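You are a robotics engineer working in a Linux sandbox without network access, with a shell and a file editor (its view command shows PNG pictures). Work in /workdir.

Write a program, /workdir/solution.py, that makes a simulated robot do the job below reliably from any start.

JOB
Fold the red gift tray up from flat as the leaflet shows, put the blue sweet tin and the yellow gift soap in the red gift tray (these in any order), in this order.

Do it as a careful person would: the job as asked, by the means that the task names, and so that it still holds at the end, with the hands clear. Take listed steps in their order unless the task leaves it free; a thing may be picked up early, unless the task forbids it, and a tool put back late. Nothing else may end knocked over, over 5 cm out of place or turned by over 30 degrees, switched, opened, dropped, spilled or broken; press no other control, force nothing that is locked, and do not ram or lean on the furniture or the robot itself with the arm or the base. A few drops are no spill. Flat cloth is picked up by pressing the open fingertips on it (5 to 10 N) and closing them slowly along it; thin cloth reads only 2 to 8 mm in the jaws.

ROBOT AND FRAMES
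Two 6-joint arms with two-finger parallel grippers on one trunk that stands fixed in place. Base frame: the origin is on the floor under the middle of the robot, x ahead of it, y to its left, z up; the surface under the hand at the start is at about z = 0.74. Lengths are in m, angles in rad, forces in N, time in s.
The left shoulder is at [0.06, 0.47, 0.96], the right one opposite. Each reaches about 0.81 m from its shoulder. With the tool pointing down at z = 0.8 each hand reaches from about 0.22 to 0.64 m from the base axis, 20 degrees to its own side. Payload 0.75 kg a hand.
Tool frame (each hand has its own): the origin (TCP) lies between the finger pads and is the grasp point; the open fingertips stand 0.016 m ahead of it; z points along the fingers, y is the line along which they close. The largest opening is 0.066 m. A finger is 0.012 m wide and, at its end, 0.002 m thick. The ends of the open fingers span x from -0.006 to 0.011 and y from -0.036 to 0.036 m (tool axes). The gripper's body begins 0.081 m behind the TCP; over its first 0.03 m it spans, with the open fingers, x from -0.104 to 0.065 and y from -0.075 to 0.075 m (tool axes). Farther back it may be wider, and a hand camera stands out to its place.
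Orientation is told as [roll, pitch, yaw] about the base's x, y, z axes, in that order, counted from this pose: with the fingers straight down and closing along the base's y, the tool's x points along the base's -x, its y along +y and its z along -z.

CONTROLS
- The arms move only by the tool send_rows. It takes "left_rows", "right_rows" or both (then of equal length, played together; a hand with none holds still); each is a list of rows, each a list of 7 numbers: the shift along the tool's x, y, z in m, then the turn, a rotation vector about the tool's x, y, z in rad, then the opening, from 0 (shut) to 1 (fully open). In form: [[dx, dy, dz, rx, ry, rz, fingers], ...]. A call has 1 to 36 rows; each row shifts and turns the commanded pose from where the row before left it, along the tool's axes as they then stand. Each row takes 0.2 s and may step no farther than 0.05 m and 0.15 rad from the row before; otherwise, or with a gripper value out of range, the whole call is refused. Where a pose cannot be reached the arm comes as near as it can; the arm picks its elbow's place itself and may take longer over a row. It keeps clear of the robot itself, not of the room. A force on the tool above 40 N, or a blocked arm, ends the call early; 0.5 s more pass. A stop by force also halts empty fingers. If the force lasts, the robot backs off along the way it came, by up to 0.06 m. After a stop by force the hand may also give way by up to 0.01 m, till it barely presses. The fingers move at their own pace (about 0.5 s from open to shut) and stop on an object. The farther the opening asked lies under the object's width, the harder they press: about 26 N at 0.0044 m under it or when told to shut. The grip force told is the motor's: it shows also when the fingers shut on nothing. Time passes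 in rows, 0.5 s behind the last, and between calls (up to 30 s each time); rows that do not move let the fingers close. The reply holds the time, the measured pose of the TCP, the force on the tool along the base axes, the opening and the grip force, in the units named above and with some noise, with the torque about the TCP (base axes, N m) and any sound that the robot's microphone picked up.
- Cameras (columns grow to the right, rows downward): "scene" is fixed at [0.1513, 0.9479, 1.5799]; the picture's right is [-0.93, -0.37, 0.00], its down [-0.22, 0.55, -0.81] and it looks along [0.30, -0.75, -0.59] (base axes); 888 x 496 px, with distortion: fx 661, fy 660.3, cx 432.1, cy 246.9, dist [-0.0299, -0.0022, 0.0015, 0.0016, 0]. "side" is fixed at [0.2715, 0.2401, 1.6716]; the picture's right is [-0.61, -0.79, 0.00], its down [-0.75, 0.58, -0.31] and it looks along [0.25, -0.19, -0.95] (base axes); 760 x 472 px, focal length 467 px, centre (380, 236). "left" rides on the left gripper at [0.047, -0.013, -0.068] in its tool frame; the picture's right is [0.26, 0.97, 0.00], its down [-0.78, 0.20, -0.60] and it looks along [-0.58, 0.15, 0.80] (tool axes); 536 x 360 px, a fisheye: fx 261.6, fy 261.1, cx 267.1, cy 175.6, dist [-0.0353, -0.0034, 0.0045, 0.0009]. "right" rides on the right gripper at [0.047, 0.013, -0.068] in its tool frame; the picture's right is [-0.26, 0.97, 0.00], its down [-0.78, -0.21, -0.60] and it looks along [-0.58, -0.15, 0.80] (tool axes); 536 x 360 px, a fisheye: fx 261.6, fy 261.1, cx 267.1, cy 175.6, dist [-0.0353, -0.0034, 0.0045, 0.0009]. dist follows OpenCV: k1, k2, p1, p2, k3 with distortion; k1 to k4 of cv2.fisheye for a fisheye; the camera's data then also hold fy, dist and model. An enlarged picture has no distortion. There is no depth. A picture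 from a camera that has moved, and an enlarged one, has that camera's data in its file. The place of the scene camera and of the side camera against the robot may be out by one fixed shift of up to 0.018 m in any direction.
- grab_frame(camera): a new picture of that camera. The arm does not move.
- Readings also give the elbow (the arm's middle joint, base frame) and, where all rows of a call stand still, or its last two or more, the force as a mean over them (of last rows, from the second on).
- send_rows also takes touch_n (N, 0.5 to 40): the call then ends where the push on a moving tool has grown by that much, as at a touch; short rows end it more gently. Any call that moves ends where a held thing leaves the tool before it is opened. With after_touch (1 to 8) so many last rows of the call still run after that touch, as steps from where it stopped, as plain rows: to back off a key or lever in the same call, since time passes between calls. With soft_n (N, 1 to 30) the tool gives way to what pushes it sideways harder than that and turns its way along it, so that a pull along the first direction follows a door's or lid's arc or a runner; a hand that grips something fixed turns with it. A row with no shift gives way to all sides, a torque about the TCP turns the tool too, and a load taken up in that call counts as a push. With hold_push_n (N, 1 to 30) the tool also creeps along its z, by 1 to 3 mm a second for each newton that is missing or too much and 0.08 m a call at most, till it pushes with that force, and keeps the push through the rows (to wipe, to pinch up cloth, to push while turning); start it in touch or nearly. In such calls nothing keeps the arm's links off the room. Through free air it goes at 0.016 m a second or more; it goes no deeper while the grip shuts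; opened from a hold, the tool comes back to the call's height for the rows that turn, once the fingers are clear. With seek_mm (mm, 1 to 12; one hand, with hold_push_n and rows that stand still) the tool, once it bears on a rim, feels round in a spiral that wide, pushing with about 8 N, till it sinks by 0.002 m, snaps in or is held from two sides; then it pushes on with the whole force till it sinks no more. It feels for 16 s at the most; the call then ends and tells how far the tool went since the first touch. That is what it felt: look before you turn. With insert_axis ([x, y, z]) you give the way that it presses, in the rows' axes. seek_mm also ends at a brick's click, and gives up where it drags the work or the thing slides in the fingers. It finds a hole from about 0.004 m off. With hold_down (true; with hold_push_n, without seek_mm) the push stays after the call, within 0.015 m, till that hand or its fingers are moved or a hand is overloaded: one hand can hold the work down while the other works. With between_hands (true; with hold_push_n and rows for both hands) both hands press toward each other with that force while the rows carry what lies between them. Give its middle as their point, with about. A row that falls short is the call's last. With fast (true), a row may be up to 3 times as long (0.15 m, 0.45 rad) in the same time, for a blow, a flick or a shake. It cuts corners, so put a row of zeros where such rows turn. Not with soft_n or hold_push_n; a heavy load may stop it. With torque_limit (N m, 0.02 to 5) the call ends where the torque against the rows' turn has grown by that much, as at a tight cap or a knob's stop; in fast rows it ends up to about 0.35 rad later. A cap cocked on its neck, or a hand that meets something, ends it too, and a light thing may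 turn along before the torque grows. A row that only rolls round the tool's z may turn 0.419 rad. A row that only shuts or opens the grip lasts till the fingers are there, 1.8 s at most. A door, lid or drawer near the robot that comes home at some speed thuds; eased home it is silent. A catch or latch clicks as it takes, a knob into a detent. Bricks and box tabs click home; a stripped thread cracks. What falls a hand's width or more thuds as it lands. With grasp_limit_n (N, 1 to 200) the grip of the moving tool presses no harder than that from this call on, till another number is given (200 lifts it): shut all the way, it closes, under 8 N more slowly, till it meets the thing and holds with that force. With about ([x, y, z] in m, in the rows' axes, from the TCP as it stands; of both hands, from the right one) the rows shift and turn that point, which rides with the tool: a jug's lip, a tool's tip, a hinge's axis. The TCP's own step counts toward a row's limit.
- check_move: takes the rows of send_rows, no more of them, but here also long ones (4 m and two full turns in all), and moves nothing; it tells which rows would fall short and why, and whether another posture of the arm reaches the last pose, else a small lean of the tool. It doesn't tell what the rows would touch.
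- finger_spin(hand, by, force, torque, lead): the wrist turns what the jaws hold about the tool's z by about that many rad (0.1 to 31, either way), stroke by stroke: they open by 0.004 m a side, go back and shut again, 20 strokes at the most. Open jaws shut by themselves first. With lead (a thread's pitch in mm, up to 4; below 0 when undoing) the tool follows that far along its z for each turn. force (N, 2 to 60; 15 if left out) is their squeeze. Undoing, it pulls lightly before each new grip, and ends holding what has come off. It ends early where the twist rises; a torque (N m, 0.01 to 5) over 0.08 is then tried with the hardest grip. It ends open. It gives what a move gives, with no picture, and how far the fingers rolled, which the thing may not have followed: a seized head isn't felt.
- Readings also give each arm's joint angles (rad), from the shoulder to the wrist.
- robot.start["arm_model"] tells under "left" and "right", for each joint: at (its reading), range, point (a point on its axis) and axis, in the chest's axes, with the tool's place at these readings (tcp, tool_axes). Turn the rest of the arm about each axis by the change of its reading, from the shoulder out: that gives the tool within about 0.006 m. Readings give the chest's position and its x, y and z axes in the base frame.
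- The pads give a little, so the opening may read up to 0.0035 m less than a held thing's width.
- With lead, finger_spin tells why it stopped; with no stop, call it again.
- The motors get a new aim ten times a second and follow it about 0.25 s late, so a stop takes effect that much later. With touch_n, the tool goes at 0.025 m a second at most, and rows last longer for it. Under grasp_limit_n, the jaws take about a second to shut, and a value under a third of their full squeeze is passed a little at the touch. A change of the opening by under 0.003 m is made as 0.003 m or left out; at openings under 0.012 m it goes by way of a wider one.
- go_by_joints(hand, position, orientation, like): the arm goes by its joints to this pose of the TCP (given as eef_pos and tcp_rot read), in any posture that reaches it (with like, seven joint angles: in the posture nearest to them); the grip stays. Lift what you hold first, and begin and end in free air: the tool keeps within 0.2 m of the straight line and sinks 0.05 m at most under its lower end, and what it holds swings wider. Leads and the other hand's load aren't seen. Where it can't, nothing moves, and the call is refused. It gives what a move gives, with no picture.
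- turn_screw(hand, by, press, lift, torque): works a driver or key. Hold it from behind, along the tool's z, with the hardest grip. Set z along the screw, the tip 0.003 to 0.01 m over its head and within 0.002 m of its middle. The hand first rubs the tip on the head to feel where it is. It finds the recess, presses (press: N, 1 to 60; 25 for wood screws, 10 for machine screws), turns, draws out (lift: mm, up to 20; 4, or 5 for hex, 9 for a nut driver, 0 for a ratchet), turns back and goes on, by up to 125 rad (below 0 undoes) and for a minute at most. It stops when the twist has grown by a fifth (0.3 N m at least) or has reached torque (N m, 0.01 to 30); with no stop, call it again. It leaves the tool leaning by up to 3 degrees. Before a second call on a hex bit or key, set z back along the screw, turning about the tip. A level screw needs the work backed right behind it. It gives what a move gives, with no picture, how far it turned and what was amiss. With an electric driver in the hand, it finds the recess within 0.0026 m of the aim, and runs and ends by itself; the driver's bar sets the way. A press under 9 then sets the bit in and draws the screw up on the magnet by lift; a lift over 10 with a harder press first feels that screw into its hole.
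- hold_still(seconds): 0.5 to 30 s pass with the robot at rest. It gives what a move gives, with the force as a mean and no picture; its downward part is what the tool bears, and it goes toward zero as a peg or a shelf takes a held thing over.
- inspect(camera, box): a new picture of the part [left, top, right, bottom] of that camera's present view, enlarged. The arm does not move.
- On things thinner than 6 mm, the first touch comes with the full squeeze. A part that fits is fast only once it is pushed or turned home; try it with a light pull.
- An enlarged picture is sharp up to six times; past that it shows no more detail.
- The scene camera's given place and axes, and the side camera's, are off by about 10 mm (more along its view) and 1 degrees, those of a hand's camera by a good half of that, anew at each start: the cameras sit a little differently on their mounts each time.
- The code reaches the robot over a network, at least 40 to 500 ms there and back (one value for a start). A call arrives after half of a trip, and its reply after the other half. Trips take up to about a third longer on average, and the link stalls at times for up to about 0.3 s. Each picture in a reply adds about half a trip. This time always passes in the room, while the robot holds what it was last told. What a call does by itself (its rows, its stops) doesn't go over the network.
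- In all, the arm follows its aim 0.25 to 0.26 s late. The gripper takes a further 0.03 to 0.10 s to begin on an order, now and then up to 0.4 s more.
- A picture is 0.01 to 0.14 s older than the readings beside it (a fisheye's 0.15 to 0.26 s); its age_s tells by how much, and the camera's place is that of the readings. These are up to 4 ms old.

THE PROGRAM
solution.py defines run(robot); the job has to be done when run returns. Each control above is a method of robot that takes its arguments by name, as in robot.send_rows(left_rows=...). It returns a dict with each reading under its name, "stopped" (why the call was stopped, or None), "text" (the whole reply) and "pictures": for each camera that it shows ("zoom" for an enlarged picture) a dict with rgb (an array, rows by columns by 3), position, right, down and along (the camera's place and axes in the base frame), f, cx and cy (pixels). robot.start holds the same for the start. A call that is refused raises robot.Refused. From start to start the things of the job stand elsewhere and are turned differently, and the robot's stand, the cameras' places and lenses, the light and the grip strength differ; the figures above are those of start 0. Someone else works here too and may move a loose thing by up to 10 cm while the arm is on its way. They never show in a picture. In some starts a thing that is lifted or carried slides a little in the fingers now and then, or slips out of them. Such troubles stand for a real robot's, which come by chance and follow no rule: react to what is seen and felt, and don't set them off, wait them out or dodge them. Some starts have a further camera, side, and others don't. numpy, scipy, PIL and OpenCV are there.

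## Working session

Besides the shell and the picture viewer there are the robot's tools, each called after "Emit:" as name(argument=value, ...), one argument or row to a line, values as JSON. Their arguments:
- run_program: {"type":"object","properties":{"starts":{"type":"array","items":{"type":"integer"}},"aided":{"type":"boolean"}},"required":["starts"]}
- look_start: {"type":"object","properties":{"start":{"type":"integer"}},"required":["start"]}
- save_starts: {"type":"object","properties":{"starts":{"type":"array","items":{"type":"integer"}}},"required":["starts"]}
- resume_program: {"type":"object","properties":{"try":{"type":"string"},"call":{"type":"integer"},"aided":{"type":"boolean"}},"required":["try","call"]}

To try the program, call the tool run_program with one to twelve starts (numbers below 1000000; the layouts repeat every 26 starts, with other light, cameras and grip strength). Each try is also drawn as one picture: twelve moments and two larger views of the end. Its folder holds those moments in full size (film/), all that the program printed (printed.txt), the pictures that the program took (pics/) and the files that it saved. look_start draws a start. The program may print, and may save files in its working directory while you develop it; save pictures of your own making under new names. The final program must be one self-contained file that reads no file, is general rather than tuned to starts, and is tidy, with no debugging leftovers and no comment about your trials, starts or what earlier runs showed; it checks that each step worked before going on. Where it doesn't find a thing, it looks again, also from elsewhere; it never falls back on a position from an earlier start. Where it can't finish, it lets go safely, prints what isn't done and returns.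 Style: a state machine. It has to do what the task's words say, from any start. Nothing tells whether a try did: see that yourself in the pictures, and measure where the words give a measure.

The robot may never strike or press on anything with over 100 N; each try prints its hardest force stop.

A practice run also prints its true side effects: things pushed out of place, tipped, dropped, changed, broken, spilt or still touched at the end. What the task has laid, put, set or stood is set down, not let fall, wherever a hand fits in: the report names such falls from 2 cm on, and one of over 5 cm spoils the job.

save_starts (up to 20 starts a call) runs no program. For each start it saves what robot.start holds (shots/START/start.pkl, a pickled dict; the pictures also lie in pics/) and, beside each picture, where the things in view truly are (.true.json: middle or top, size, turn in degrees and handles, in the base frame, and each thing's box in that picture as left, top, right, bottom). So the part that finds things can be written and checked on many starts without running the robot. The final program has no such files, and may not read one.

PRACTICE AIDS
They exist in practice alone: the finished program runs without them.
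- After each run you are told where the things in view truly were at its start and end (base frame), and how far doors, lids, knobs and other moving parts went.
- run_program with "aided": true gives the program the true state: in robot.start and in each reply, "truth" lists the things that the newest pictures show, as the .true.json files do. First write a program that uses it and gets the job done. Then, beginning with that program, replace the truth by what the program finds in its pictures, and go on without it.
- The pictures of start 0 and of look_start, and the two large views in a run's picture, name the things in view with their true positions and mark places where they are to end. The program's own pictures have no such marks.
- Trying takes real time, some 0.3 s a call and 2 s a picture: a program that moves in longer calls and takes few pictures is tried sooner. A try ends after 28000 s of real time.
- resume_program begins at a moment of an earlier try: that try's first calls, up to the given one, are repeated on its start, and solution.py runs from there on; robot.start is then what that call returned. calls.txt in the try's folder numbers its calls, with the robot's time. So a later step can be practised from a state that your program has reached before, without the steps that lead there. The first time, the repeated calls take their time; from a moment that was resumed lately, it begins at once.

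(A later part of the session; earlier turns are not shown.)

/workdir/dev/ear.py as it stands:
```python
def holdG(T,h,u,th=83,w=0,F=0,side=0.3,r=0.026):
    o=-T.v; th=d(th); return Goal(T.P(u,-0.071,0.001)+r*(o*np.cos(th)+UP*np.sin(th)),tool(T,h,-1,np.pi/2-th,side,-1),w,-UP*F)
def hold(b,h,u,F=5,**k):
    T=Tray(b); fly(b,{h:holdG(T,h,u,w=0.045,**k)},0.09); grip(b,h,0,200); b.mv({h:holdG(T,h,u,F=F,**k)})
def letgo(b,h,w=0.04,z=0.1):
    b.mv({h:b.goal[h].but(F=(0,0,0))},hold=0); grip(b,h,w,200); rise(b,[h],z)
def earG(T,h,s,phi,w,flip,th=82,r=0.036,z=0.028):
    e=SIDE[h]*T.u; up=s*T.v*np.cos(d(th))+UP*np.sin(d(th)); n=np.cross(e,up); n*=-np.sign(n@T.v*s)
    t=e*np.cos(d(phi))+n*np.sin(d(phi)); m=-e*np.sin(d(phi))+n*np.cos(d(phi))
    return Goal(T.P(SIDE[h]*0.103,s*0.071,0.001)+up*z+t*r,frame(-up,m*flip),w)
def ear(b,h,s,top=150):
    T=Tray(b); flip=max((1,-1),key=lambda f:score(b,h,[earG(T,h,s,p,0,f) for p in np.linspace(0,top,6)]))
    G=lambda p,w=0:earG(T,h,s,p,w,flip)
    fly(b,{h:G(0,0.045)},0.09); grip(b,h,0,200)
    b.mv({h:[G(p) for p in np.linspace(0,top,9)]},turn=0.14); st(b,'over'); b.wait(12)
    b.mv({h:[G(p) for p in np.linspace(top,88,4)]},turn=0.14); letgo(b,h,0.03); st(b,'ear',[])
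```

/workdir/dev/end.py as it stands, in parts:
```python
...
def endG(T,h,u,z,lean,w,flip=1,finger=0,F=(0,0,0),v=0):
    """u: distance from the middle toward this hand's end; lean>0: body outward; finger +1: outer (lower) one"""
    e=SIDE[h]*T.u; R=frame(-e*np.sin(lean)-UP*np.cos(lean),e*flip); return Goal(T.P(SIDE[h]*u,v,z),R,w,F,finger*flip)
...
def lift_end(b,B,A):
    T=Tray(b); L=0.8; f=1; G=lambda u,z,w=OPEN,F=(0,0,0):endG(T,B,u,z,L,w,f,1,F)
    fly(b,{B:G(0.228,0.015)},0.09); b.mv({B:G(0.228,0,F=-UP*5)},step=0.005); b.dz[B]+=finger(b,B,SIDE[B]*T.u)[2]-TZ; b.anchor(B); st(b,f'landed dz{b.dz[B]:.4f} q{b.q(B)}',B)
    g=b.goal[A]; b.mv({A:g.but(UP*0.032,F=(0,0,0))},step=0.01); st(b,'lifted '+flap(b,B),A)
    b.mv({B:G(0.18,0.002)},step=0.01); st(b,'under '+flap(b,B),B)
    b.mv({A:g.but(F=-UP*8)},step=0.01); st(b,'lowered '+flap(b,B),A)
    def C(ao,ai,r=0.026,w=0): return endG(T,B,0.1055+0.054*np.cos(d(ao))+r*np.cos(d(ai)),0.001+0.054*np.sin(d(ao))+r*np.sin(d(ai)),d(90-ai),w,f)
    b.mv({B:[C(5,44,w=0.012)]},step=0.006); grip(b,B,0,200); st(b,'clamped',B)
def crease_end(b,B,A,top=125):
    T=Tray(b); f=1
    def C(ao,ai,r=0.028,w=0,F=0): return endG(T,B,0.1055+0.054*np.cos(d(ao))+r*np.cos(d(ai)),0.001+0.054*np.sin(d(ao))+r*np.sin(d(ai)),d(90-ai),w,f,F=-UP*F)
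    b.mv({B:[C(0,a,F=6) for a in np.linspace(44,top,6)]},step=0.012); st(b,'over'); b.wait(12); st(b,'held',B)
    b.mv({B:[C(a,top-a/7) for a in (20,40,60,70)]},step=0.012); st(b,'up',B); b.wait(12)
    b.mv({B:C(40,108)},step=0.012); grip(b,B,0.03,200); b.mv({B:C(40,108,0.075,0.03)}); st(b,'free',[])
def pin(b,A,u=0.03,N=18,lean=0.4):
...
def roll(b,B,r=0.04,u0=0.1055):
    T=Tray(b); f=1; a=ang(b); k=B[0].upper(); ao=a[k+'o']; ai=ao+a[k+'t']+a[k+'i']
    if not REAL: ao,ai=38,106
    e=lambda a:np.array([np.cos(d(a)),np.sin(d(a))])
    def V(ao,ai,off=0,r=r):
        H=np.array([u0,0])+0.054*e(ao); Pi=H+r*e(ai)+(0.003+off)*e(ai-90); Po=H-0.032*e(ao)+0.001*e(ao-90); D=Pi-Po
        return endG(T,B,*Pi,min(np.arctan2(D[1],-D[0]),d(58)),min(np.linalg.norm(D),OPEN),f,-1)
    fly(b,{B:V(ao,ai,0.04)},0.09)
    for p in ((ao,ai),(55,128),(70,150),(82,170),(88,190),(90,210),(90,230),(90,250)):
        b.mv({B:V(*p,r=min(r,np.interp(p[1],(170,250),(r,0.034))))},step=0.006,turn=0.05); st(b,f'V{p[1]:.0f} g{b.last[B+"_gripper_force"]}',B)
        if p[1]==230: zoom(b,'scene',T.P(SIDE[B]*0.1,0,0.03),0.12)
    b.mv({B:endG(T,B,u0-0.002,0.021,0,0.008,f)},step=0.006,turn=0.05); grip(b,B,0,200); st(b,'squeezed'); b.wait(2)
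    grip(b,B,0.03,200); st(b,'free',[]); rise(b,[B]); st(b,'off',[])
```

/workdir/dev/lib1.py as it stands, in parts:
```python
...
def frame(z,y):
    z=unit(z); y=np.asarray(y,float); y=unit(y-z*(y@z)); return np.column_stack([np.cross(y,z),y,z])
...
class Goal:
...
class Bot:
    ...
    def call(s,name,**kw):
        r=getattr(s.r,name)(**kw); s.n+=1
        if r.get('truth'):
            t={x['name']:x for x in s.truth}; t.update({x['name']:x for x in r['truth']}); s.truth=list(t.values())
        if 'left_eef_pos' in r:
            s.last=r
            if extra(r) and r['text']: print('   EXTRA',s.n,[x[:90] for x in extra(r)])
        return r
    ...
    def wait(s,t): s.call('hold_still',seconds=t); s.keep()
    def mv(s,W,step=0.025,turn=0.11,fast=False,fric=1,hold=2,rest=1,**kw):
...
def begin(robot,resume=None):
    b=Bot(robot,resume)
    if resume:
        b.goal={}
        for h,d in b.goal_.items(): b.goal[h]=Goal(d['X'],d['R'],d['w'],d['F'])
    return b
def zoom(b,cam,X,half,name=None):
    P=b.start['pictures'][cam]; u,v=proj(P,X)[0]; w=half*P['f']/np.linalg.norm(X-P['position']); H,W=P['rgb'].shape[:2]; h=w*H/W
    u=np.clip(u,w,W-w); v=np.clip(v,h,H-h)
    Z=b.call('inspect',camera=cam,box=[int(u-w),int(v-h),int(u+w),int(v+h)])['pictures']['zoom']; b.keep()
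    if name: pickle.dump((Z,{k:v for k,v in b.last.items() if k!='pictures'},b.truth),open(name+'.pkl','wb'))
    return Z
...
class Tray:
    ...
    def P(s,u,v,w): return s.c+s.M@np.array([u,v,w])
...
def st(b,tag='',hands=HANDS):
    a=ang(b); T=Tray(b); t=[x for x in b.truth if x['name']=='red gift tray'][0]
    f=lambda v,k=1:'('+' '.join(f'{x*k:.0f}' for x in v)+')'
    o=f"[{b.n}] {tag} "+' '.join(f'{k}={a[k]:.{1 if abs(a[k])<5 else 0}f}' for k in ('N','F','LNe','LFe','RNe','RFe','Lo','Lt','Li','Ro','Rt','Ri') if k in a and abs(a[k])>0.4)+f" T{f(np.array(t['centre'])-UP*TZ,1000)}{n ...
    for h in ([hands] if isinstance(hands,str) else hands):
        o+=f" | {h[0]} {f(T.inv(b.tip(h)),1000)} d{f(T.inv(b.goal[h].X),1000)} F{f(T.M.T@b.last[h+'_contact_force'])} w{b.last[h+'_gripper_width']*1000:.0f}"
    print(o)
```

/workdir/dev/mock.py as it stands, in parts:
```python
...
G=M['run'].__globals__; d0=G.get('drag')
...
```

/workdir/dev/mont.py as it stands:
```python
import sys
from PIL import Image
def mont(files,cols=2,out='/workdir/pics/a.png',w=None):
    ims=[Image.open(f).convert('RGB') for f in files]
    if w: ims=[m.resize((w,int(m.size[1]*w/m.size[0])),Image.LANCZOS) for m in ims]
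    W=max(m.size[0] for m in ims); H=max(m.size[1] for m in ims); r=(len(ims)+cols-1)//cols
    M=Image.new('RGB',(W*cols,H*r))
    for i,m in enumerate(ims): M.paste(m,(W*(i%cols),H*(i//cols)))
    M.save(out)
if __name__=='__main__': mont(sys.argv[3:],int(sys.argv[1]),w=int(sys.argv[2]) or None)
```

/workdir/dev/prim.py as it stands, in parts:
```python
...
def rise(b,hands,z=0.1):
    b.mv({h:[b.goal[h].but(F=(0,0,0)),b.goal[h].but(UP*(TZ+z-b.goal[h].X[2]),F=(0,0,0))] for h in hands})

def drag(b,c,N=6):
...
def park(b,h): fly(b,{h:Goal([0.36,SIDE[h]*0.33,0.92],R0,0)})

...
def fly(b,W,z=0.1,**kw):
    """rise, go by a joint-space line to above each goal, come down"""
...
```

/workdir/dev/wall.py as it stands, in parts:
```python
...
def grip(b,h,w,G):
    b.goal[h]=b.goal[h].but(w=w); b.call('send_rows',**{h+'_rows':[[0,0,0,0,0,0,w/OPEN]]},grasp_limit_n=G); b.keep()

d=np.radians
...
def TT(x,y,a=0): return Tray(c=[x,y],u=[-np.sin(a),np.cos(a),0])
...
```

```bash
cd /workdir; R=$(ls -d runs/* | tail -1); cat $R/log.txt | sed 's/RNe.*RFe=..//; s/Ro=.*Ri=...//'
```

```text
[205] F12 N=87 F=84 LNe=90 LFe=90  Lo=90 Lt=53 Li=126  T(384 -8 1)-9/0 | l (102 -4 23) d(102 -3 24) F(3 -6 8) w6
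[206] F25 N=87 F=84 LNe=90 LFe=90  Lo=90 Lt=54 Li=126  T(384 -8 1)-9/0 | l (102 -4 23) d(102 -3 24) F(-4 4 25) w6
[207] waited N=87 F=84 LNe=90 LFe=90  Lo=90 Lt=55 Li=125  T(384 -8 1)-9/0 | l (102 -4 23) d(102 -3 24) F(-3 2 24) w6
[208] G16 16.7 N=87 F=84 LNe=90 LFe=90  Lo=90 Lt=55 Li=124  T(384 -8 1)-9/0 | l (102 -4 23) d(102 -3 24) F(1 -4 20) w6
[209] G10 8.0 N=87 F=84 LNe=90 LFe=90  Lo=90 Lt=56 Li=124  T(383 -7 1)-8/0 | l (102 -5 12) d(101 0 24) F(-6 3 11) w6
[210] G6 8.4 N=87 F=84 LNe=90 LFe=90  Lo=90 Lt=56 Li=124  T(383 -7 1)-8/0 | l (102 -6 11) d(101 0 24) F(-6 5 11) w6
[211] full N=87 F=84 LNe=90 LFe=90  Lo=90 Lt=56 Li=124  T(383 -7 1)-8/0 | l (102 -6 11) d(101 0 24) F(-6 4 14) w6
[213] open N=87 F=84 LNe=90 LFe=90  Lo=90 Lt=49 Li=121  T(383 -7 1)-8/0 | l (102 -4 12) d(102 -6 11) F(-2 1 -2) w21
```

```bash
cd /workdir/dev; sed -i 's/def crease_end(b,B,A,top=125)/def crease_end(b,B,A,top=98)/; s/C(a,top-a\/7) for a in (20,40,60,70)\]},step=0.012); st(b,.up.,B); b.wait(12)/C(a,top+a\/4) for a in (20,40,60,75)]},step=0.012); st(b,"up",B); b.wait(10)/; s/C(40,108/C(42,90/g' end.py; cat > e24.py <<'E'
def run(robot):
    b=begin(robot,('040_start4',175) if REAL else None)
    if not REAL:
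        drag(b,(0.385,0)); park(b,'left'); hold(b,'right',-0.075); lift_end(b,'left','right')
    b.mv({'right':holdG(TT(0.382,-0.008,d(-4)),'right',-0.075,88,F=12)}); st(b,'hold','right')
    crease_end(b,'left','right')
    roll(b,'left'); park(b,'left'); letgo(b,'right'); park(b,'right'); st(b,'end',[])
    zoom(b,'scene',Tray(b).P(0.1,0,0.03),0.12)
E
cat lib1.py coll.py prim.py wall.py ear.py end.py e24.py > ../solution.py; python mock.py >/dev/null; grep -E -A1 "CLOSE" /tmp/mock/log.txt
```

```text
(no output)
```

Emit:
resume_program(
  try="040_start4",
  call=175,
  aided=true,
)

```text
start 4: the program ran to its end; ended at 711 s after 33 calls; force stops 0; side effects: none; picture: runs/045_start4/film.png
truly, at the start (base frame, m): red gift tray middle [0.444, -0.026, 0.741], turned -85.0 degrees; blue sweet tin middle [0.352, 0.346, 0.76], turned 5.0 degrees; red gift tray inside top [0.448, -0.025, 0.742], turned -85.0 degrees; yellow gift soap middle [0.5, -0.3, 0.756], turned 172.0 degrees; red gift tray left inner wall middle [0.427, 0.162, 0.741], turned to 0.0 degrees (shut 90.0, open 0.0); red gift tray left wall top middle [0.429, 0.134, 0.741], turned to 0.0 degrees (shut 90.0, open 0.0); red gift tray left outer wall middle [0.432, 0.106, 0.741], turned to 0.0 degrees (shut 90.0, open 0.0); red gift tray left front ear middle [0.336, 0.1, 0.741], turned to 0.0 degrees (shut 90.0, open 0.0); red gift tray left back ear middle [0.527, 0.118, 0.741], turned to 0.0 degrees (shut 90.0, open 0.0); red gift tray right front ear middle [0.361, -0.169, 0.741], turned to 0.0 degrees (shut 90.0, open 0.0); red gift tray front wall middle [0.347, -0.034, 0.741], turned to 0.0 degrees (shut 90.0, open 0.0); red gift tray right outer wall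 middle [0.456, -0.157, 0.741], turned to 0.0 degrees (shut 90.0, open 0.0); red gift tray right wall top middle [0.459, -0.185, 0.741], turned to 0.0 degrees (shut 90.0, open 0.0); red gift tray right inner wall middle [0.462, -0.213, 0.741], turned to 0.0 degrees (shut 90.0, open 0.0); red gift tray back wall middle [0.541, -0.017, 0.741], turned to 0.0 degrees (shut 90.0, open 0.0); red gift tray right back ear middle [0.552, -0.151, 0.741], turned to 0.0 degrees (shut 90.0, open 0.0)
truly, at the end (base frame, m): red gift tray middle [0.383, -0.009, 0.741], turned 87.0 degrees; blue sweet tin middle [0.531, 0.39, 0.76], turned 6.0 degrees; red gift tray inside top [0.379, -0.009, 0.742], turned 87.0 degrees; yellow gift soap middle [0.5, -0.3, 0.756], turned 172.0 degrees; red gift tray left inner wall middle [0.372, -0.197, 0.743], turned to 0.9 degrees (shut 90.0, open 0.0); red gift tray left wall top middle [0.373, -0.169, 0.742], turned to 0.8 degrees (shut 90.0, open 0.0); red gift tray right wall top middle [0.391, 0.129, 0.784], turned to 27.5 degrees (shut 90.0, open 0.0); red gift tray left outer wall middle [0.375, -0.141, 0.741], turned to 0.5 degrees (shut 90.0, open 0.0); red gift tray right inner wall middle [0.389, 0.106, 0.798], turned to 74.6 degrees (shut 90.0, open 0.0); red gift tray left back ear middle [0.33, -0.11, 0.773], turned to 88.9 degrees (shut 90.0, open 0.0); red gift tray left front ear middle [0.421, -0.116, 0.771], turned to 87.9 degrees (shut 90.0, open 0.0); red gift tray right outer wall middle [0.39, 0.113, 0.762], turned to 51.9 degrees (shut 90.0, open 0.0); ring pad middle [0.38, 0.555, 0.758], turned -90.0 degrees; red gift tray right back ear middle [0.341, 0.097, 0.773], turned to 89.7 degrees (shut 90.0, open 0.0);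 red gift tray right front ear middle [0.433, 0.093, 0.771], turned to 87.5 degrees (shut 90.0, open 0.0); teal box lid middle [0.525, 0.6, 0.763], turned -90.0 degrees
truly, parts that move: red gift tray left inner wall turns from 90 (shut) to 0 (open) degrees: 0 at the start, 0 to 0.9 on the way, 0.9 at the end; red gift tray left wall top turns from 90 (shut) to 0 (open) degrees: 0 at the start, 0 to 0.8 on the way, 0.8 at the end; red gift tray left outer wall turns from 90 (shut) to 0 (open) degrees: 0 at the start, 0 to 2.1 on the way, 0.5 at the end; red gift tray left front ear turns from 90 (shut) to 0 (open) degrees: 0 at the start, 0 to 87.9 on the way, 87.9 at the end; red gift tray left back ear turns from 90 (shut) to 0 (open) degrees: 0 at the start, 0 to 88.9 on the way, 88.9 at the end; red gift tray right front ear turns from 90 (shut) to 0 (open) degrees: 0 at the start, 0 to 90 on the way, 87.5 at the end; red gift tray front wall turns from 90 (shut) to 0 (open) degrees: 0 at the start, 0 to 83.8 on the way, 79.8 at the end; red gift tray right outer wall turns from 90 (shut) to 0 (open) degrees: 0 at the start, 0 to 90.5 on the way, 51.9 at the end
```

```bash
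cd /workdir; R=$(ls -d runs/* | tail -1); cat $R/log.txt | sed 's/RNe.*RFe=..//; s/R[ot]=.*Ri=...//'; cd dev; python mont.py 2 600 $(ls ../$R/pics/*zoom.png | tail -2)
```

```text
[176] hold N=90 F=79 LNe=90 LFe=87  Lo=6 Lt=17 Li=23  T(379 -8 4)-4/2 | r (-73 -72 30) d(-75 -69 27) F(3 -1 15) w1
[177] over N=91 F=79 LNe=90 LFe=87  Lo=2.7 Lt=15 Li=83  T(384 -11 8)-7/6 | l (156 -20 23) d(158 -13 29) F(-5 1 1) w1 | r (-74 -72 30) d(-76 -70 27) F(4 -0 12) w1
[178] held N=91 F=79 LNe=90 LFe=87  Lo=2.8 Lt=14 Li=84  T(385 -11 8)-7/5 | l (156 -21 23) d(158 -14 29) F(-5 -0 0) w1
[179] up N=91 F=79 LNe=90 LFe=87  Lo=70 Lt=6 Li=44  T(390 -15 10)-9/5 | l (113 -25 73) d(112 -21 78) F(8 -11 -5) w1
[183] free N=86 F=79 LNe=90 LFe=87  Lo=37 Lt=5 Li=49  T(384 -10 1)-5/0
[185] V91 g0.1 N=86 F=79 LNe=90 LFe=87  Lo=44 Lt=4.9 Li=48  T(384 -10 1)-5/0 | l (170 -1 46) d(168 -0 45) F(-0 3 -3) w66
[186] V128 g0.1 N=86 F=79 LNe=90 LFe=87  Lo=66 Lt=7 Li=57  T(384 -10 1)-5/0 | l (132 1 54) d(130 0 52) F(-0 4 -0) w62
[187] V150 g0.1 N=86 F=79 LNe=90 LFe=87  Lo=79 Lt=9 Li=66  T(384 -10 1)-4/0 | l (109 2 50) d(106 2 49) F(0 -1 -1) w59
[188] V170 g0.4 N=86 F=79 LNe=90 LFe=89  Lo=88 Lt=12 Li=79  T(384 -10 1)-4/0 | l (95 2 41) d(92 2 43) F(0 -1 -1) w56
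[189] V190 g0.7 N=86 F=79 LNe=90 LFe=89  Lo=89 Lt=13 Li=92  T(384 -10 1)-4/0 | l (90 3 38) d(88 2 36) F(-3 5 0) w48
[190] V210 g0.4 N=86 F=80 LNe=90 LFe=90  Lo=90 Lt=14 Li=108  T(384 -10 1)-5/0 | l (91 1 33) d(89 0 30) F(1 -2 2) w38
   EXTRA 191 ['stopped in row 7 (left hand): the held thing left the tool; the commanded pose is now the ']
[192] V230 g2.0 N=86 F=81 LNe=90 LFe=90  Lo=90 Lt=21 Li=117  T(384 -11 1)-5/0 | l (93 -2 30) d(94 -0 25) F(4 -8 -0) w26
   EXTRA 194 ['stopped in row 6 (left hand): the held thing left the tool; the commanded pose is now the ']
[195] V250 g1.9 N=87 F=83 LNe=90 LFe=90  Lo=90 Lt=38 Li=124  T(385 -12 1)-5/0 | l (98 -2 25) d(101 -1 23) F(-0 -2 -0) w14
   EXTRA 196 ['stopped in row 4 (left hand): the held thing left the tool; the commanded pose is now the ']
   EXTRA 197 ['stopped in row 1 (left hand): the held thing left the tool; the commanded pose is now the ']
[199] squeezed N=87 F=84 LNe=90 LFe=90  Lo=90 Lt=52 Li=127  T(385 -12 1)-5/0 | l (102 -2 24) d(105 -1 21) F(-5 1 1) w6 | r (-74 -72 29) d(-73 -74 27) F(2 2 11) w1
[201] free N=87 F=84 LNe=90 LFe=90  Lo=89 Lt=42 Li=116  T(385 -12 1)-5/0
[202] off N=87 F=80 LNe=90 LFe=88  Lo=52 Lt=28 Li=75  T(384 -11 1)-5/0
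[207] end N=74 F=80 LNe=90 LFe=88  Lo=52 Lt=28 Li=75  T(383 -9 1)-3/0
```

View /workdir/pics/a.png

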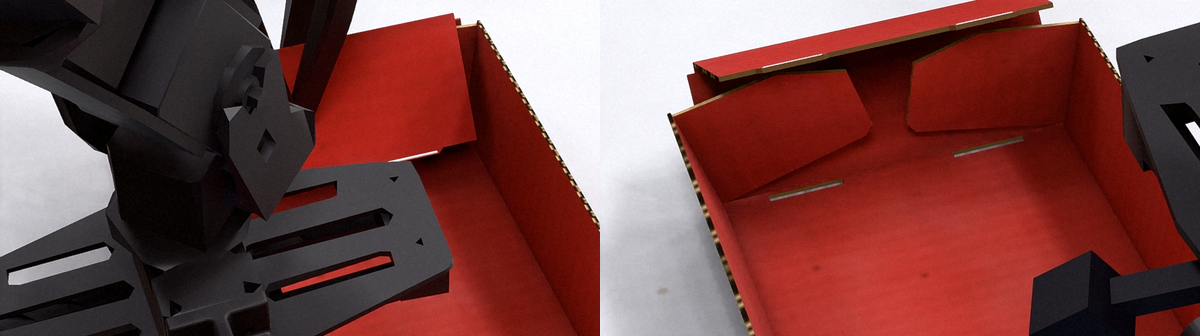

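```bash
cd /workdir/dev; grep -h "held thing" ../runs/045_start4/printed.txt | head -2; cat >> end.py <<'E'
def raise_end(b,B,r=0.082):
    T=Tray(b); G=lambda a,r=r:endG(T,B,0.1055+r*np.cos(d(a)),r*np.sin(d(a)),0.8,OPEN,1,1)
    b.mv({B:[G(2,0.076),G(15),G(30),G(45)]},step=0.012); st(b,'45',B)
    b.mv({B:[G(60),G(75),G(88)]},step=0.012); st(b,'88',B); b.wait(10)
    b.mv({B:[G(70),G(50),G(35),G(35,0.15)]}); st(b,'free',[])
E
sed -i 's/((ao,ai),(55,128),(70,150),(82,170),(88,190)/((ao,ai),(70,85),(90,115),(90,140),(90,165),(90,190)/; s/ao,ai=38,106/ao,ai=48,50/' end.py
cat > e25.py <<'E'
def run(robot):
    b=begin(robot,('040_start4',173) if REAL else None)
    if not REAL:
        drag(b,(0.385,0)); park(b,'left'); hold(b,'right',-0.075); lift_end(b,'left','right')
    b.mv({'right':holdG(TT(0.382,-0.008,d(-4)),'right',-0.075,88,F=14)}); st(b,'hold','right')
    raise_end(b,'left')
    roll(b,'left'); park(b,'left'); letgo(b,'right'); park(b,'right'); st(b,'end',[])
    zoom(b,'scene',Tray(b).P(0.1,0,0.03),0.12)
E
sed -i "s/\[x\[:90\] for x in extra(r)\]/[('LOST' if 'held thing' in x else x[:90]) for x in extra(r)]/" lib1.py
cat lib1.py coll.py prim.py wall.py ear.py end.py e25.py > ../solution.py; python mock.py >/dev/null; grep -E -A1 "CLOSE" /tmp/mock/log.txt
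```

```text
(no output)
```

Emit:
resume_program(
  try="040_start4",
  call=173,
  aided=true,
)

```text
start 4: the program ran to its end; ended at 690 s after 27 calls; force stops 0; side effects: none; picture: runs/046_start4/film.png
truly, at the start (base frame, m): red gift tray middle [0.444, -0.026, 0.741], turned -85.0 degrees; blue sweet tin middle [0.352, 0.346, 0.76], turned 5.0 degrees; red gift tray inside top [0.448, -0.025, 0.742], turned -85.0 degrees; yellow gift soap middle [0.5, -0.3, 0.756], turned 172.0 degrees; red gift tray left inner wall middle [0.427, 0.162, 0.741], turned to 0.0 degrees (shut 90.0, open 0.0); red gift tray left wall top middle [0.429, 0.134, 0.741], turned to 0.0 degrees (shut 90.0, open 0.0); red gift tray left outer wall middle [0.432, 0.106, 0.741], turned to 0.0 degrees (shut 90.0, open 0.0); red gift tray left front ear middle [0.336, 0.1, 0.741], turned to 0.0 degrees (shut 90.0, open 0.0); red gift tray left back ear middle [0.527, 0.118, 0.741], turned to 0.0 degrees (shut 90.0, open 0.0); red gift tray right front ear middle [0.361, -0.169, 0.741], turned to 0.0 degrees (shut 90.0, open 0.0); red gift tray front wall middle [0.347, -0.034, 0.741], turned to 0.0 degrees (shut 90.0, open 0.0); red gift tray right outer wall middle [0.456, -0.157, 0.741], turned to 0.0 degrees (shut 90.0, open 0.0); red gift tray right wall top middle [0.459, -0.185, 0.741], turned to 0.0 degrees (shut 90.0, open 0.0); red gift tray right inner wall middle [0.462, -0.213, 0.741], turned to 0.0 degrees (shut 90.0, open 0.0); red gift tray back wall middle [0.541, -0.017, 0.741], turned to 0.0 degrees (shut 90.0, open 0.0); red gift tray right back ear middle [0.552, -0.151, 0.741], turned to 0.0 degrees (shut 90.0, open 0.0)
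truly, at the end (base frame, m): red gift tray middle [0.381, -0.008, 0.741], turned 87.0 degrees; blue sweet tin middle [0.531, 0.39, 0.76], turned 6.0 degrees; red gift tray inside top [0.377, -0.008, 0.742], turned 87.0 degrees; yellow gift soap middle [0.5, -0.3, 0.756], turned 172.0 degrees; red gift tray left inner wall middle [0.372, -0.196, 0.742], turned to 0.9 degrees (shut 90.0, open 0.0); red gift tray left wall top middle [0.374, -0.168, 0.741], turned to 0.8 degrees (shut 90.0, open 0.0); red gift tray right wall top middle [0.388, 0.129, 0.784], turned to 56.3 degrees (shut 90.0, open 0.0); red gift tray right inner wall middle [0.387, 0.107, 0.799], turned to 41.8 degrees (shut 90.0, open 0.0); red gift tray left outer wall middle [0.375, -0.14, 0.741], turned to 0.4 degrees (shut 90.0, open 0.0); red gift tray left back ear middle [0.329, -0.109, 0.773], turned to 88.9 degrees (shut 90.0, open 0.0); red gift tray left front ear middle [0.42, -0.114, 0.771], turned to 87.9 degrees (shut 90.0, open 0.0); red gift tray right outer wall middle [0.387, 0.114, 0.762], turned to 51.7 degrees (shut 90.0, open 0.0); ring pad middle [0.38, 0.555, 0.758], turned -90.0 degrees; red gift tray right back ear middle [0.339, 0.098, 0.773], turned to 89.5 degrees (shut 90.0, open 0.0); red gift tray right front ear middle [0.43, 0.095, 0.771], turned to 87.9 degrees (shut 90.0, open 0.0); teal box lid middle [0.525, 0.6, 0.763], turned -90.0 degrees
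truly, parts that move: red gift tray left inner wall turns from 90 (shut) to 0 (open) degrees: 0 at the start, 0 to 0.9 on the way, 0.9 at the end; red gift tray left wall top turns from 90 (shut) to 0 (open) degrees: 0 at the start, 0 to 0.8 on the way, 0.8 at the end; red gift tray left outer wall turns from 90 (shut) to 0 (open) degrees: 0 at the start, 0 to 0.5 on the way, 0.4 at the end; red gift tray left front ear turns from 90 (shut) to 0 (open) degrees: 0 at the start, 0 to 87.9 on the way, 87.9 at the end; red gift tray left back ear turns from 90 (shut) to 0 (open) degrees: 0 at the start, 0 to 88.9 on the way, 88.9 at the end; red gift tray right front ear turns from 90 (shut) to 0 (open) degrees: 0 at the start, 0 to 95.1 on the way, 87.9 at the end; red gift tray front wall turns from 90 (shut) to 0 (open) degrees: 0 at the start, 0 to 86 on the way, 79.8 at the end; red gift tray right outer wall turns from 90 (shut) to 0 (open) degrees: 0 at the start, 0 to 90.6 on the way, 51.7 at the end
```

```bash
cd /workdir; R=$(ls -d runs/* | tail -1); cat $R/log.txt | sed 's/RNe.*RFe=..//; s/R[ot]=.*Ri=...//'
```

```text
[174] hold N=88 F=79 LNe=90 LFe=87  Lo=10 Lt=6 Li=5  T(379 -9 1)-4/0 | r (-73 -72 30) d(-74 -69 27) F(2 -3 16) w1
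[175] 45 N=88 F=79 LNe=90 LFe=87  Lo=40 Lt=6 Li=6  T(379 -9 2)-4/1 | l (143 -3 80) d(140 -0 82) F(0 -3 -2) w66
[176] 88 N=88 F=79 LNe=90 LFe=88  Lo=84 Lt=6 Li=5  T(379 -9 1)-4/0 | l (89 -0 106) d(85 -0 106) F(1 -3 -1) w66
[178] free N=88 F=79 LNe=90 LFe=88  Lo=47 Lt=1.4 Li=1.4  T(379 -9 1)-4/0
[180] V50 g0.1 N=88 F=79 LNe=90 LFe=88  Lo=52 Lt=1.4 Li=1.4  T(379 -9 1)-4/0 | l (189 1 42) d(188 0 40) F(-1 3 -4) w66
[181] V85 g0.0 N=88 F=79 LNe=90 LFe=88  Lo=78 Lt=2.2 Li=1.7  T(379 -9 1)-4/0 | l (150 -0 61) d(148 -0 62) F(-1 -0 -3) w66
[182] V115 g0.1 N=88 F=79 LNe=91 LFe=91  Lo=91 Lt=16 Li=13  T(379 -9 1)-4/0 | l (111 3 65) d(109 0 64) F(2 2 -0) w66
[183] V140 g0.1 N=88 F=79 LNe=91 LFe=94  Lo=90 Lt=38 Li=14  T(379 -9 1)-4/0 | l (96 3 56) d(94 -0 54) F(-1 4 -1) w66
[184] V165 g0.5 N=88 F=80 LNe=93 LFe=95  Lo=90 Lt=54 Li=24  T(379 -9 1)-4/0 | l (91 1 44) d(87 0 45) F(3 1 -1) w60
[185] V190 g0.4 N=88 F=83 LNe=94 LFe=94  Lo=90 Lt=71 Li=34  T(380 -10 1)-4/0 | l (89 -0 35) d(88 -1 36) F(-1 2 -2) w47
[186] V210 g0.2 N=88 F=85 LNe=90 LFe=90  Lo=88 Lt=88 Li=30  T(380 -10 1)-5/0 | l (91 -3 33) d(90 -3 30) F(-1 1 1) w38
[187] V230 g0.9 N=88 F=86 LNe=90 LFe=90  Lo=89 Lt=100 Li=38  T(380 -10 1)-4/0 | l (95 -1 28) d(94 -1 25) F(1 -5 -1) w28
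[189] V250 g0.5 N=87 F=86 LNe=90 LFe=90  Lo=89 Lt=99 Li=61  T(381 -10 1)-5/0 | l (98 -4 25) d(100 -4 23) F(-6 4 2) w16
[191] squeezed N=88 F=85 LNe=90 LFe=90  Lo=89 Lt=92 Li=74  T(381 -10 2)-5/1 | l (99 -6 26) d(104 -4 21) F(-2 -3 2) w12 | r (-75 -72 30) d(-74 -70 27) F(1 -2 14) w1
[193] free N=87 F=85 LNe=90 LFe=89  Lo=89 Lt=88 Li=66  T(381 -10 1)-5/0
[194] off N=88 F=80 LNe=90 LFe=88  Lo=52 Lt=56 Li=42  T(380 -10 1)-4/0
[199] end N=74 F=80 LNe=90 LFe=88  Lo=52 Lt=56 Li=42  T(381 -8 1)-3/0
```

```bash
cd /workdir/dev; cat > e26.py <<'E'
def run(robot):
    b=begin(robot,('046_start4',187) if REAL else None); B='left'
    if not REAL: drag(b,(0.385,0)); park(b,'right'); fly(b,{B:endG(Tray(b),B,0.09,0.03,0.3,0.03)})
    T=Tray(b); G=lambda z,a,w,F=0:endG(T,B,0.107,z,a,w,1,1,-UP*F)
    b.mv({B:[G(0.018,0,0.028),G(0.006,0,0.028)]},step=0.004); st(b,'deep',B)
    b.mv({B:G(0.009,-0.1,0.028)},step=0.004); st(b,'lean',B)
    for w in (0.018,0.012,0.006): b.mv({B:G(0.009,-0.1,w)},step=0.002); st(b,f'w {b.last[B+"_gripper_force"]}',B)
    grip(b,B,0,200); st(b,'squeezed',B); b.wait(2)
    b.mv({B:G(0.009,0.0,0,12)},step=0.002); st(b,'down',B)
    for G_ in (8,3): grip(b,B,0,G_); b.wait(1); st(b,f'G{G_} {b.last[B+"_gripper_force"]}',B)
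    grip(b,B,0.03,200); st(b,'free',[]); rise(b,[B]); st(b,'off',[])
E
cat lib1.py coll.py prim.py wall.py ear.py end.py e26.py > ../solution.py; python mock.py >/dev/null; grep -E -A1 "CLOSE" /tmp/mock/log.txt
```

```text
(no output)
```

Emit:
resume_program(
  try="046_start4",
  call=187,
  aided=true,
)

```text
start 4: the program ran to its end; ended at 690 s after 16 calls; force stops 0; side effects: gift tray back is still touched; picture: runs/047_start4/film.png
truly, at the start (base frame, m): red gift tray middle [0.444, -0.026, 0.741], turned -85.0 degrees; blue sweet tin middle [0.352, 0.346, 0.76], turned 5.0 degrees; red gift tray inside top [0.448, -0.025, 0.742], turned -85.0 degrees; yellow gift soap middle [0.5, -0.3, 0.756], turned 172.0 degrees; red gift tray left inner wall middle [0.427, 0.162, 0.741], turned to 0.0 degrees (shut 90.0, open 0.0); red gift tray left wall top middle [0.429, 0.134, 0.741], turned to 0.0 degrees (shut 90.0, open 0.0); red gift tray left outer wall middle [0.432, 0.106, 0.741], turned to 0.0 degrees (shut 90.0, open 0.0); red gift tray left front ear middle [0.336, 0.1, 0.741], turned to 0.0 degrees (shut 90.0, open 0.0); red gift tray left back ear middle [0.527, 0.118, 0.741], turned to 0.0 degrees (shut 90.0, open 0.0); red gift tray right front ear middle [0.361, -0.169, 0.741], turned to 0.0 degrees (shut 90.0, open 0.0); red gift tray front wall middle [0.347, -0.034, 0.741], turned to 0.0 degrees (shut 90.0, open 0.0); red gift tray right outer wall middle [0.456, -0.157, 0.741], turned to 0.0 degrees (shut 90.0, open 0.0); red gift tray right wall top middle [0.459, -0.185, 0.741], turned to 0.0 degrees (shut 90.0, open 0.0); red gift tray right inner wall middle [0.462, -0.213, 0.741], turned to 0.0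 degrees (shut 90.0, open 0.0); red gift tray back wall middle [0.541, -0.017, 0.741], turned to 0.0 degrees (shut 90.0, open 0.0); red gift tray right back ear middle [0.552, -0.151, 0.741], turned to 0.0 degrees (shut 90.0, open 0.0)
truly, at the end (base frame, m): red gift tray middle [0.379, -0.008, 0.741], turned 87.0 degrees; blue sweet tin middle [0.531, 0.39, 0.76], turned 6.0 degrees; red gift tray inside top [0.375, -0.008, 0.742], turned 87.0 degrees; yellow gift soap middle [0.5, -0.3, 0.756], turned 172.0 degrees; red gift tray left back ear middle [0.334, -0.11, 0.767], turned to 88.9 degrees (shut 90.0, open 0.0); red gift tray right wall top middle [0.384, 0.095, 0.794], turned to 73.4 degrees (shut 90.0, open 0.0); red gift tray back wall middle [0.307, -0.005, 0.767], turned to 87.7 degrees (shut 90.0, open 0.0); red gift tray right inner wall middle [0.384, 0.092, 0.769], turned to 105.1 degrees (shut 90.0, open 0.0); red gift tray right outer wall middle [0.385, 0.098, 0.767], turned to 89.6 degrees (shut 90.0, open 0.0); red gift tray right front ear middle [0.426, 0.093, 0.769], turned to 89.6 degrees (shut 90.0, open 0.0); red gift tray left outer wall middle [0.373, -0.14, 0.741], turned to 0.4 degrees (shut 90.0, open 0.0); red gift tray right back ear middle [0.344, 0.097, 0.767], turned to 89.6 degrees (shut 90.0, open 0.0); red gift tray left wall top middle [0.371, -0.168, 0.741], turned to 0.8 degrees (shut 90.0, open 0.0); red gift tray left front ear middle [0.416, -0.115, 0.769], turned to 87.9 degrees (shut 90.0, open 0.0); red gift tray left inner wall middle [0.37, -0.196, 0.742], turned to 0.9 degrees (shut 90.0, open 0.0); red gift tray front wall middle [0.453, -0.012, 0.767], turned to 84.4 degrees (shut 90.0, open 0.0)
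truly, parts that move: red gift tray left inner wall turns from 90 (shut) to 0 (open) degrees: 0 at the start, 0 to 0.9 on the way, 0.9 at the end; red gift tray left wall top turns from 90 (shut) to 0 (open) degrees: 0 at the start, 0 to 0.8 on the way, 0.8 at the end; red gift tray left outer wall turns from 90 (shut) to 0 (open) degrees: 0 at the start, 0 to 0.4 on the way, 0.4 at the end; red gift tray left front ear turns from 90 (shut) to 0 (open) degrees: 0 at the start, 0 to 87.9 on the way, 87.9 at the end; red gift tray left back ear turns from 90 (shut) to 0 (open) degrees: 0 at the start, 0 to 88.9 on the way, 88.9 at the end; red gift tray right front ear turns from 90 (shut) to 0 (open) degrees: 0 at the start, 0 to 95.1 on the way, 89.6 at the end; red gift tray front wall turns from 90 (shut) to 0 (open) degrees: 0 at the start, 0 to 86.1 on the way, 84.4 at the end; red gift tray right outer wall turns from 90 (shut) to 0 (open) degrees: 0 at the start, 0 to 90.6 on the way, 89.6 at the end
```

```bash
cd /workdir; R=$(ls -d runs/* | tail -1); cat $R/log.txt | sed 's/RNe.*RFe=..//; s/R[ot]=.*Ri=...//'
```

```text
[188] deep N=88 F=86 LNe=90 LFe=90  Lo=89 Lt=100 Li=57  T(380 -10 1)-4/0 | l (95 0 8) d(93 0 6) F(6 -8 -1) w28
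[189] lean N=88 F=86 LNe=90 LFe=90  Lo=89 Lt=100 Li=56  T(380 -10 1)-4/0 | l (95 1 10) d(93 0 8) F(2 -2 1) w28
   EXTRA 190 ['LOST']
[191] w 0.8 N=87 F=84 LNe=90 LFe=90  Lo=90 Lt=81 Li=87  T(380 -10 1)-4/0 | l (100 2 11) d(98 0 8) F(2 -1 0) w18
   EXTRA 192 ['LOST']
[193] w 0.5 N=87 F=84 LNe=90 LFe=90  Lo=90 Lt=74 Li=104  T(381 -10 1)-4/0 | l (102 3 11) d(101 -1 8) F(-1 2 1) w12
[194] w 19.3 N=87 F=84 LNe=90 LFe=90  Lo=90 Lt=72 Li=108  T(381 -10 1)-4/0 | l (103 3 11) d(104 -1 9) F(2 -3 0) w7
[195] squeezed N=87 F=84 LNe=90 LFe=90  Lo=90 Lt=72 Li=108  T(381 -10 1)-4/0 | l (103 3 11) d(104 -1 9) F(3 -2 -0) w7
[197] down N=88 F=84 LNe=90 LFe=90  Lo=90 Lt=73 Li=107  T(379 -9 1)-3/0 | l (103 5 12) d(106 3 9) F(-2 -0 7) w6
[199] G8 15.6 N=88 F=84 LNe=90 LFe=90  Lo=90 Lt=73 Li=107  T(379 -8 1)-3/0 | l (102 5 12) d(105 3 9) F(-2 0 8) w6
[201] G3 14.9 N=88 F=84 LNe=90 LFe=90  Lo=90 Lt=74 Li=107  T(379 -8 1)-3/0 | l (102 5 12) d(105 3 9) F(-2 -0 9) w6
[202] free N=88 F=84 LNe=90 LFe=90  Lo=90 Lt=73 Li=105  T(379 -8 1)-3/0
[203] off N=88 F=84 LNe=90 LFe=90  Lo=90 Lt=73 Li=105  T(379 -8 1)-3/0
```

```bash
cd /workdir; grep -il -E "click|sound|heard" runs/04[3-7]_start4/*.txt; ls runs/047_start4; tail -2 runs/047_start4/calls.txt; cd dev; cat > e27.py <<'E'
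def run(robot):
    b=begin(robot,('047_start4',203) if REAL else None); B='left'
    if not REAL: drag(b,(0.385,0)); park(b,'right')
    else: letgo(b,'right'); park(b,'right'); st(b,'free',[])
    T=Tray(b); zoom(b,'scene',T.P(0.1,0,0.02),0.09)
    G=lambda u,z,F=0:endG(T,B,u,z,0,0,1,0,-UP*F)
    R=frame(-UP,T.v); G=lambda u,z,F=0:Goal(T.P(u,0,z),R,0,-UP*F)
    fly(b,{B:G(0.104,0.07)})
    for F in (5,10,16,24): b.mv({B:G(0.104,0.054,F)},step=0.005); st(b,f'F{F}',B)
    b.wait(12); st(b,'held',B); rise(b,[B]); st(b,'off',[]); park(b,B); b.wait(20); st(b,'later',[])
    zoom(b,'scene',T.P(0.1,0,0.02),0.09)
E
sed -i "s/\[('LOST' if 'held thing' in x else x\[:90\]) for x in extra(r)\]/[('LOST' if 'held thing' in x and 'click' not in x else x[:120]) for x in extra(r)]/" lib1.py
cat lib1.py coll.py prim.py wall.py ear.py end.py e27.py > ../solution.py; python mock.py >/dev/null
```

```text
calls.txt
film
film.png
log.txt
printed.txt
solution.py
start.pkl
states.pkl
202 687.1 s send_rows
203 689.5 s send_rows
```

Emit:
resume_program(
  try="047_start4",
  call=203,
  aided=true,
)

```text
start 4: the program ran to its end; ended at 749 s after 15 calls; force stops 0; side effects: none; picture: runs/048_start4/film.png
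truly, at the start (base frame, m): red gift tray middle [0.444, -0.026, 0.741], turned -85.0 degrees; blue sweet tin middle [0.352, 0.346, 0.76], turned 5.0 degrees; red gift tray inside top [0.448, -0.025, 0.742], turned -85.0 degrees; yellow gift soap middle [0.5, -0.3, 0.756], turned 172.0 degrees; red gift tray left inner wall middle [0.427, 0.162, 0.741], turned to 0.0 degrees (shut 90.0, open 0.0); red gift tray left wall top middle [0.429, 0.134, 0.741], turned to 0.0 degrees (shut 90.0, open 0.0); red gift tray left outer wall middle [0.432, 0.106, 0.741], turned to 0.0 degrees (shut 90.0, open 0.0); red gift tray left front ear middle [0.336, 0.1, 0.741], turned to 0.0 degrees (shut 90.0, open 0.0); red gift tray left back ear middle [0.527, 0.118, 0.741], turned to 0.0 degrees (shut 90.0, open 0.0); red gift tray right front ear middle [0.361, -0.169, 0.741], turned to 0.0 degrees (shut 90.0, open 0.0); red gift tray front wall middle [0.347, -0.034, 0.741], turned to 0.0 degrees (shut 90.0, open 0.0); red gift tray right outer wall middle [0.456, -0.157, 0.741], turned to 0.0 degrees (shut 90.0, open 0.0); red gift tray right wall top middle [0.459, -0.185, 0.741], turned to 0.0 degrees (shut 90.0, open 0.0); red gift tray right inner wall middle [0.462, -0.213, 0.741], turned to 0.0 degrees (shut 90.0, open 0.0); red gift tray back wall middle [0.541, -0.017, 0.741], turned to 0.0 degrees (shut 90.0, open 0.0); red gift tray right back ear middle [0.552, -0.151, 0.741], turned to 0.0 degrees (shut 90.0, open 0.0)
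truly, at the end (base frame, m): red gift tray middle [0.38, -0.008, 0.741], turned 87.0 degrees; blue sweet tin middle [0.531, 0.39, 0.76], turned 6.0 degrees; red gift tray inside top [0.376, -0.008, 0.742], turned 87.0 degrees; yellow gift soap middle [0.5, -0.3, 0.756], turned 172.0 degrees; red gift tray left inner wall middle [0.371, -0.196, 0.742], turned to 0.9 degrees (shut 90.0, open 0.0); red gift tray left wall top middle [0.372, -0.168, 0.741], turned to 0.8 degrees (shut 90.0, open 0.0); red gift tray left outer wall middle [0.374, -0.14, 0.741], turned to 0.4 degrees (shut 90.0, open 0.0); red gift tray left back ear middle [0.333, -0.11, 0.769], turned to 88.9 degrees (shut 90.0, open 0.0); red gift tray left front ear middle [0.417, -0.114, 0.769], turned to 87.9 degrees (shut 90.0, open 0.0); red gift tray right wall top middle [0.385, 0.096, 0.794], turned to 73.8 degrees (shut 90.0, open 0.0); ring pad middle [0.38, 0.555, 0.758], turned -90.0 degrees; red gift tray right back ear middle [0.343, 0.098, 0.769], turned to 89.6 degrees (shut 90.0, open 0.0); red gift tray right outer wall middle [0.385, 0.098, 0.767], turned to 89.5 degrees (shut 90.0, open 0.0); red gift tray right inner wall middle [0.385, 0.092, 0.769], turned to 104.0 degrees (shut 90.0, open 0.0); red gift tray right front ear middle [0.427, 0.094, 0.769], turned to 89.6 degrees (shut 90.0, open 0.0); teal box lid middle [0.525, 0.6, 0.763], turned -90.0 degrees
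truly, parts that move: red gift tray left inner wall turns from 90 (shut) to 0 (open) degrees: 0 at the start, 0 to 0.9 on the way, 0.9 at the end; red gift tray left wall top turns from 90 (shut) to 0 (open) degrees: 0 at the start, 0 to 0.8 on the way, 0.8 at the end; red gift tray left outer wall turns from 90 (shut) to 0 (open) degrees: 0 at the start, 0 to 0.4 on the way, 0.4 at the end; red gift tray left front ear turns from 90 (shut) to 0 (open) degrees: 0 at the start, 0 to 87.9 on the way, 87.9 at the end; red gift tray left back ear turns from 90 (shut) to 0 (open) degrees: 0 at the start, 0 to 88.9 on the way, 88.9 at the end; red gift tray right front ear turns from 90 (shut) to 0 (open) degrees: 0 at the start, 0 to 90.1 on the way, 89.6 at the end; red gift tray front wall turns from 90 (shut) to 0 (open) degrees: 0 at the start, 0 to 86.1 on the way, 84.4 at the end; red gift tray right outer wall turns from 90 (shut) to 0 (open) degrees: 0 at the start, 0 to 90.5 on the way, 89.5 at the end
```

```bash
cd /workdir; R=$(ls -d runs/* | tail -1); cat $R/log.txt | sed 's/RNe.*RFe=..//; s/R[ot]=.*Ri=...//'; cd dev; python mont.py 2 700 $(ls ../$R/pics/*zoom.png | tail -2)
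```

```text
[207] free N=87 F=84 LNe=90 LFe=90  Lo=90 Lt=73 Li=105  T(380 -8 1)-3/0
[210] F5 N=87 F=84 LNe=90 LFe=90  Lo=90 Lt=74 Li=105  T(380 -8 1)-3/0 | l (107 -2 51) d(104 -0 54) F(8 -8 -1) w0
[211] F10 N=87 F=84 LNe=90 LFe=90  Lo=90 Lt=74 Li=105  T(380 -8 1)-3/0 | l (107 -2 50) d(104 -0 54) F(1 -3 1) w0
[212] F16 N=87 F=84 LNe=90 LFe=90  Lo=90 Lt=74 Li=105  T(380 -8 1)-3/0 | l (107 -2 50) d(104 -0 54) F(1 -1 10) w0
[213] F24 N=84 F=84 LNe=90 LFe=90  Lo=90 Lt=74 Li=104  T(380 -8 1)-3/0 | l (107 -2 49) d(104 -0 54) F(1 -1 21) w0
[214] held N=84 F=84 LNe=90 LFe=90  Lo=90 Lt=74 Li=104  T(380 -8 1)-3/0 | l (107 -2 49) d(104 -0 54) F(0 -1 20) w0
[215] off N=84 F=84 LNe=90 LFe=90  Lo=90 Lt=74 Li=104  T(380 -8 1)-3/0
[217] later N=84 F=84 LNe=90 LFe=90  Lo=90 Lt=74 Li=104  T(380 -8 1)-3/0
```

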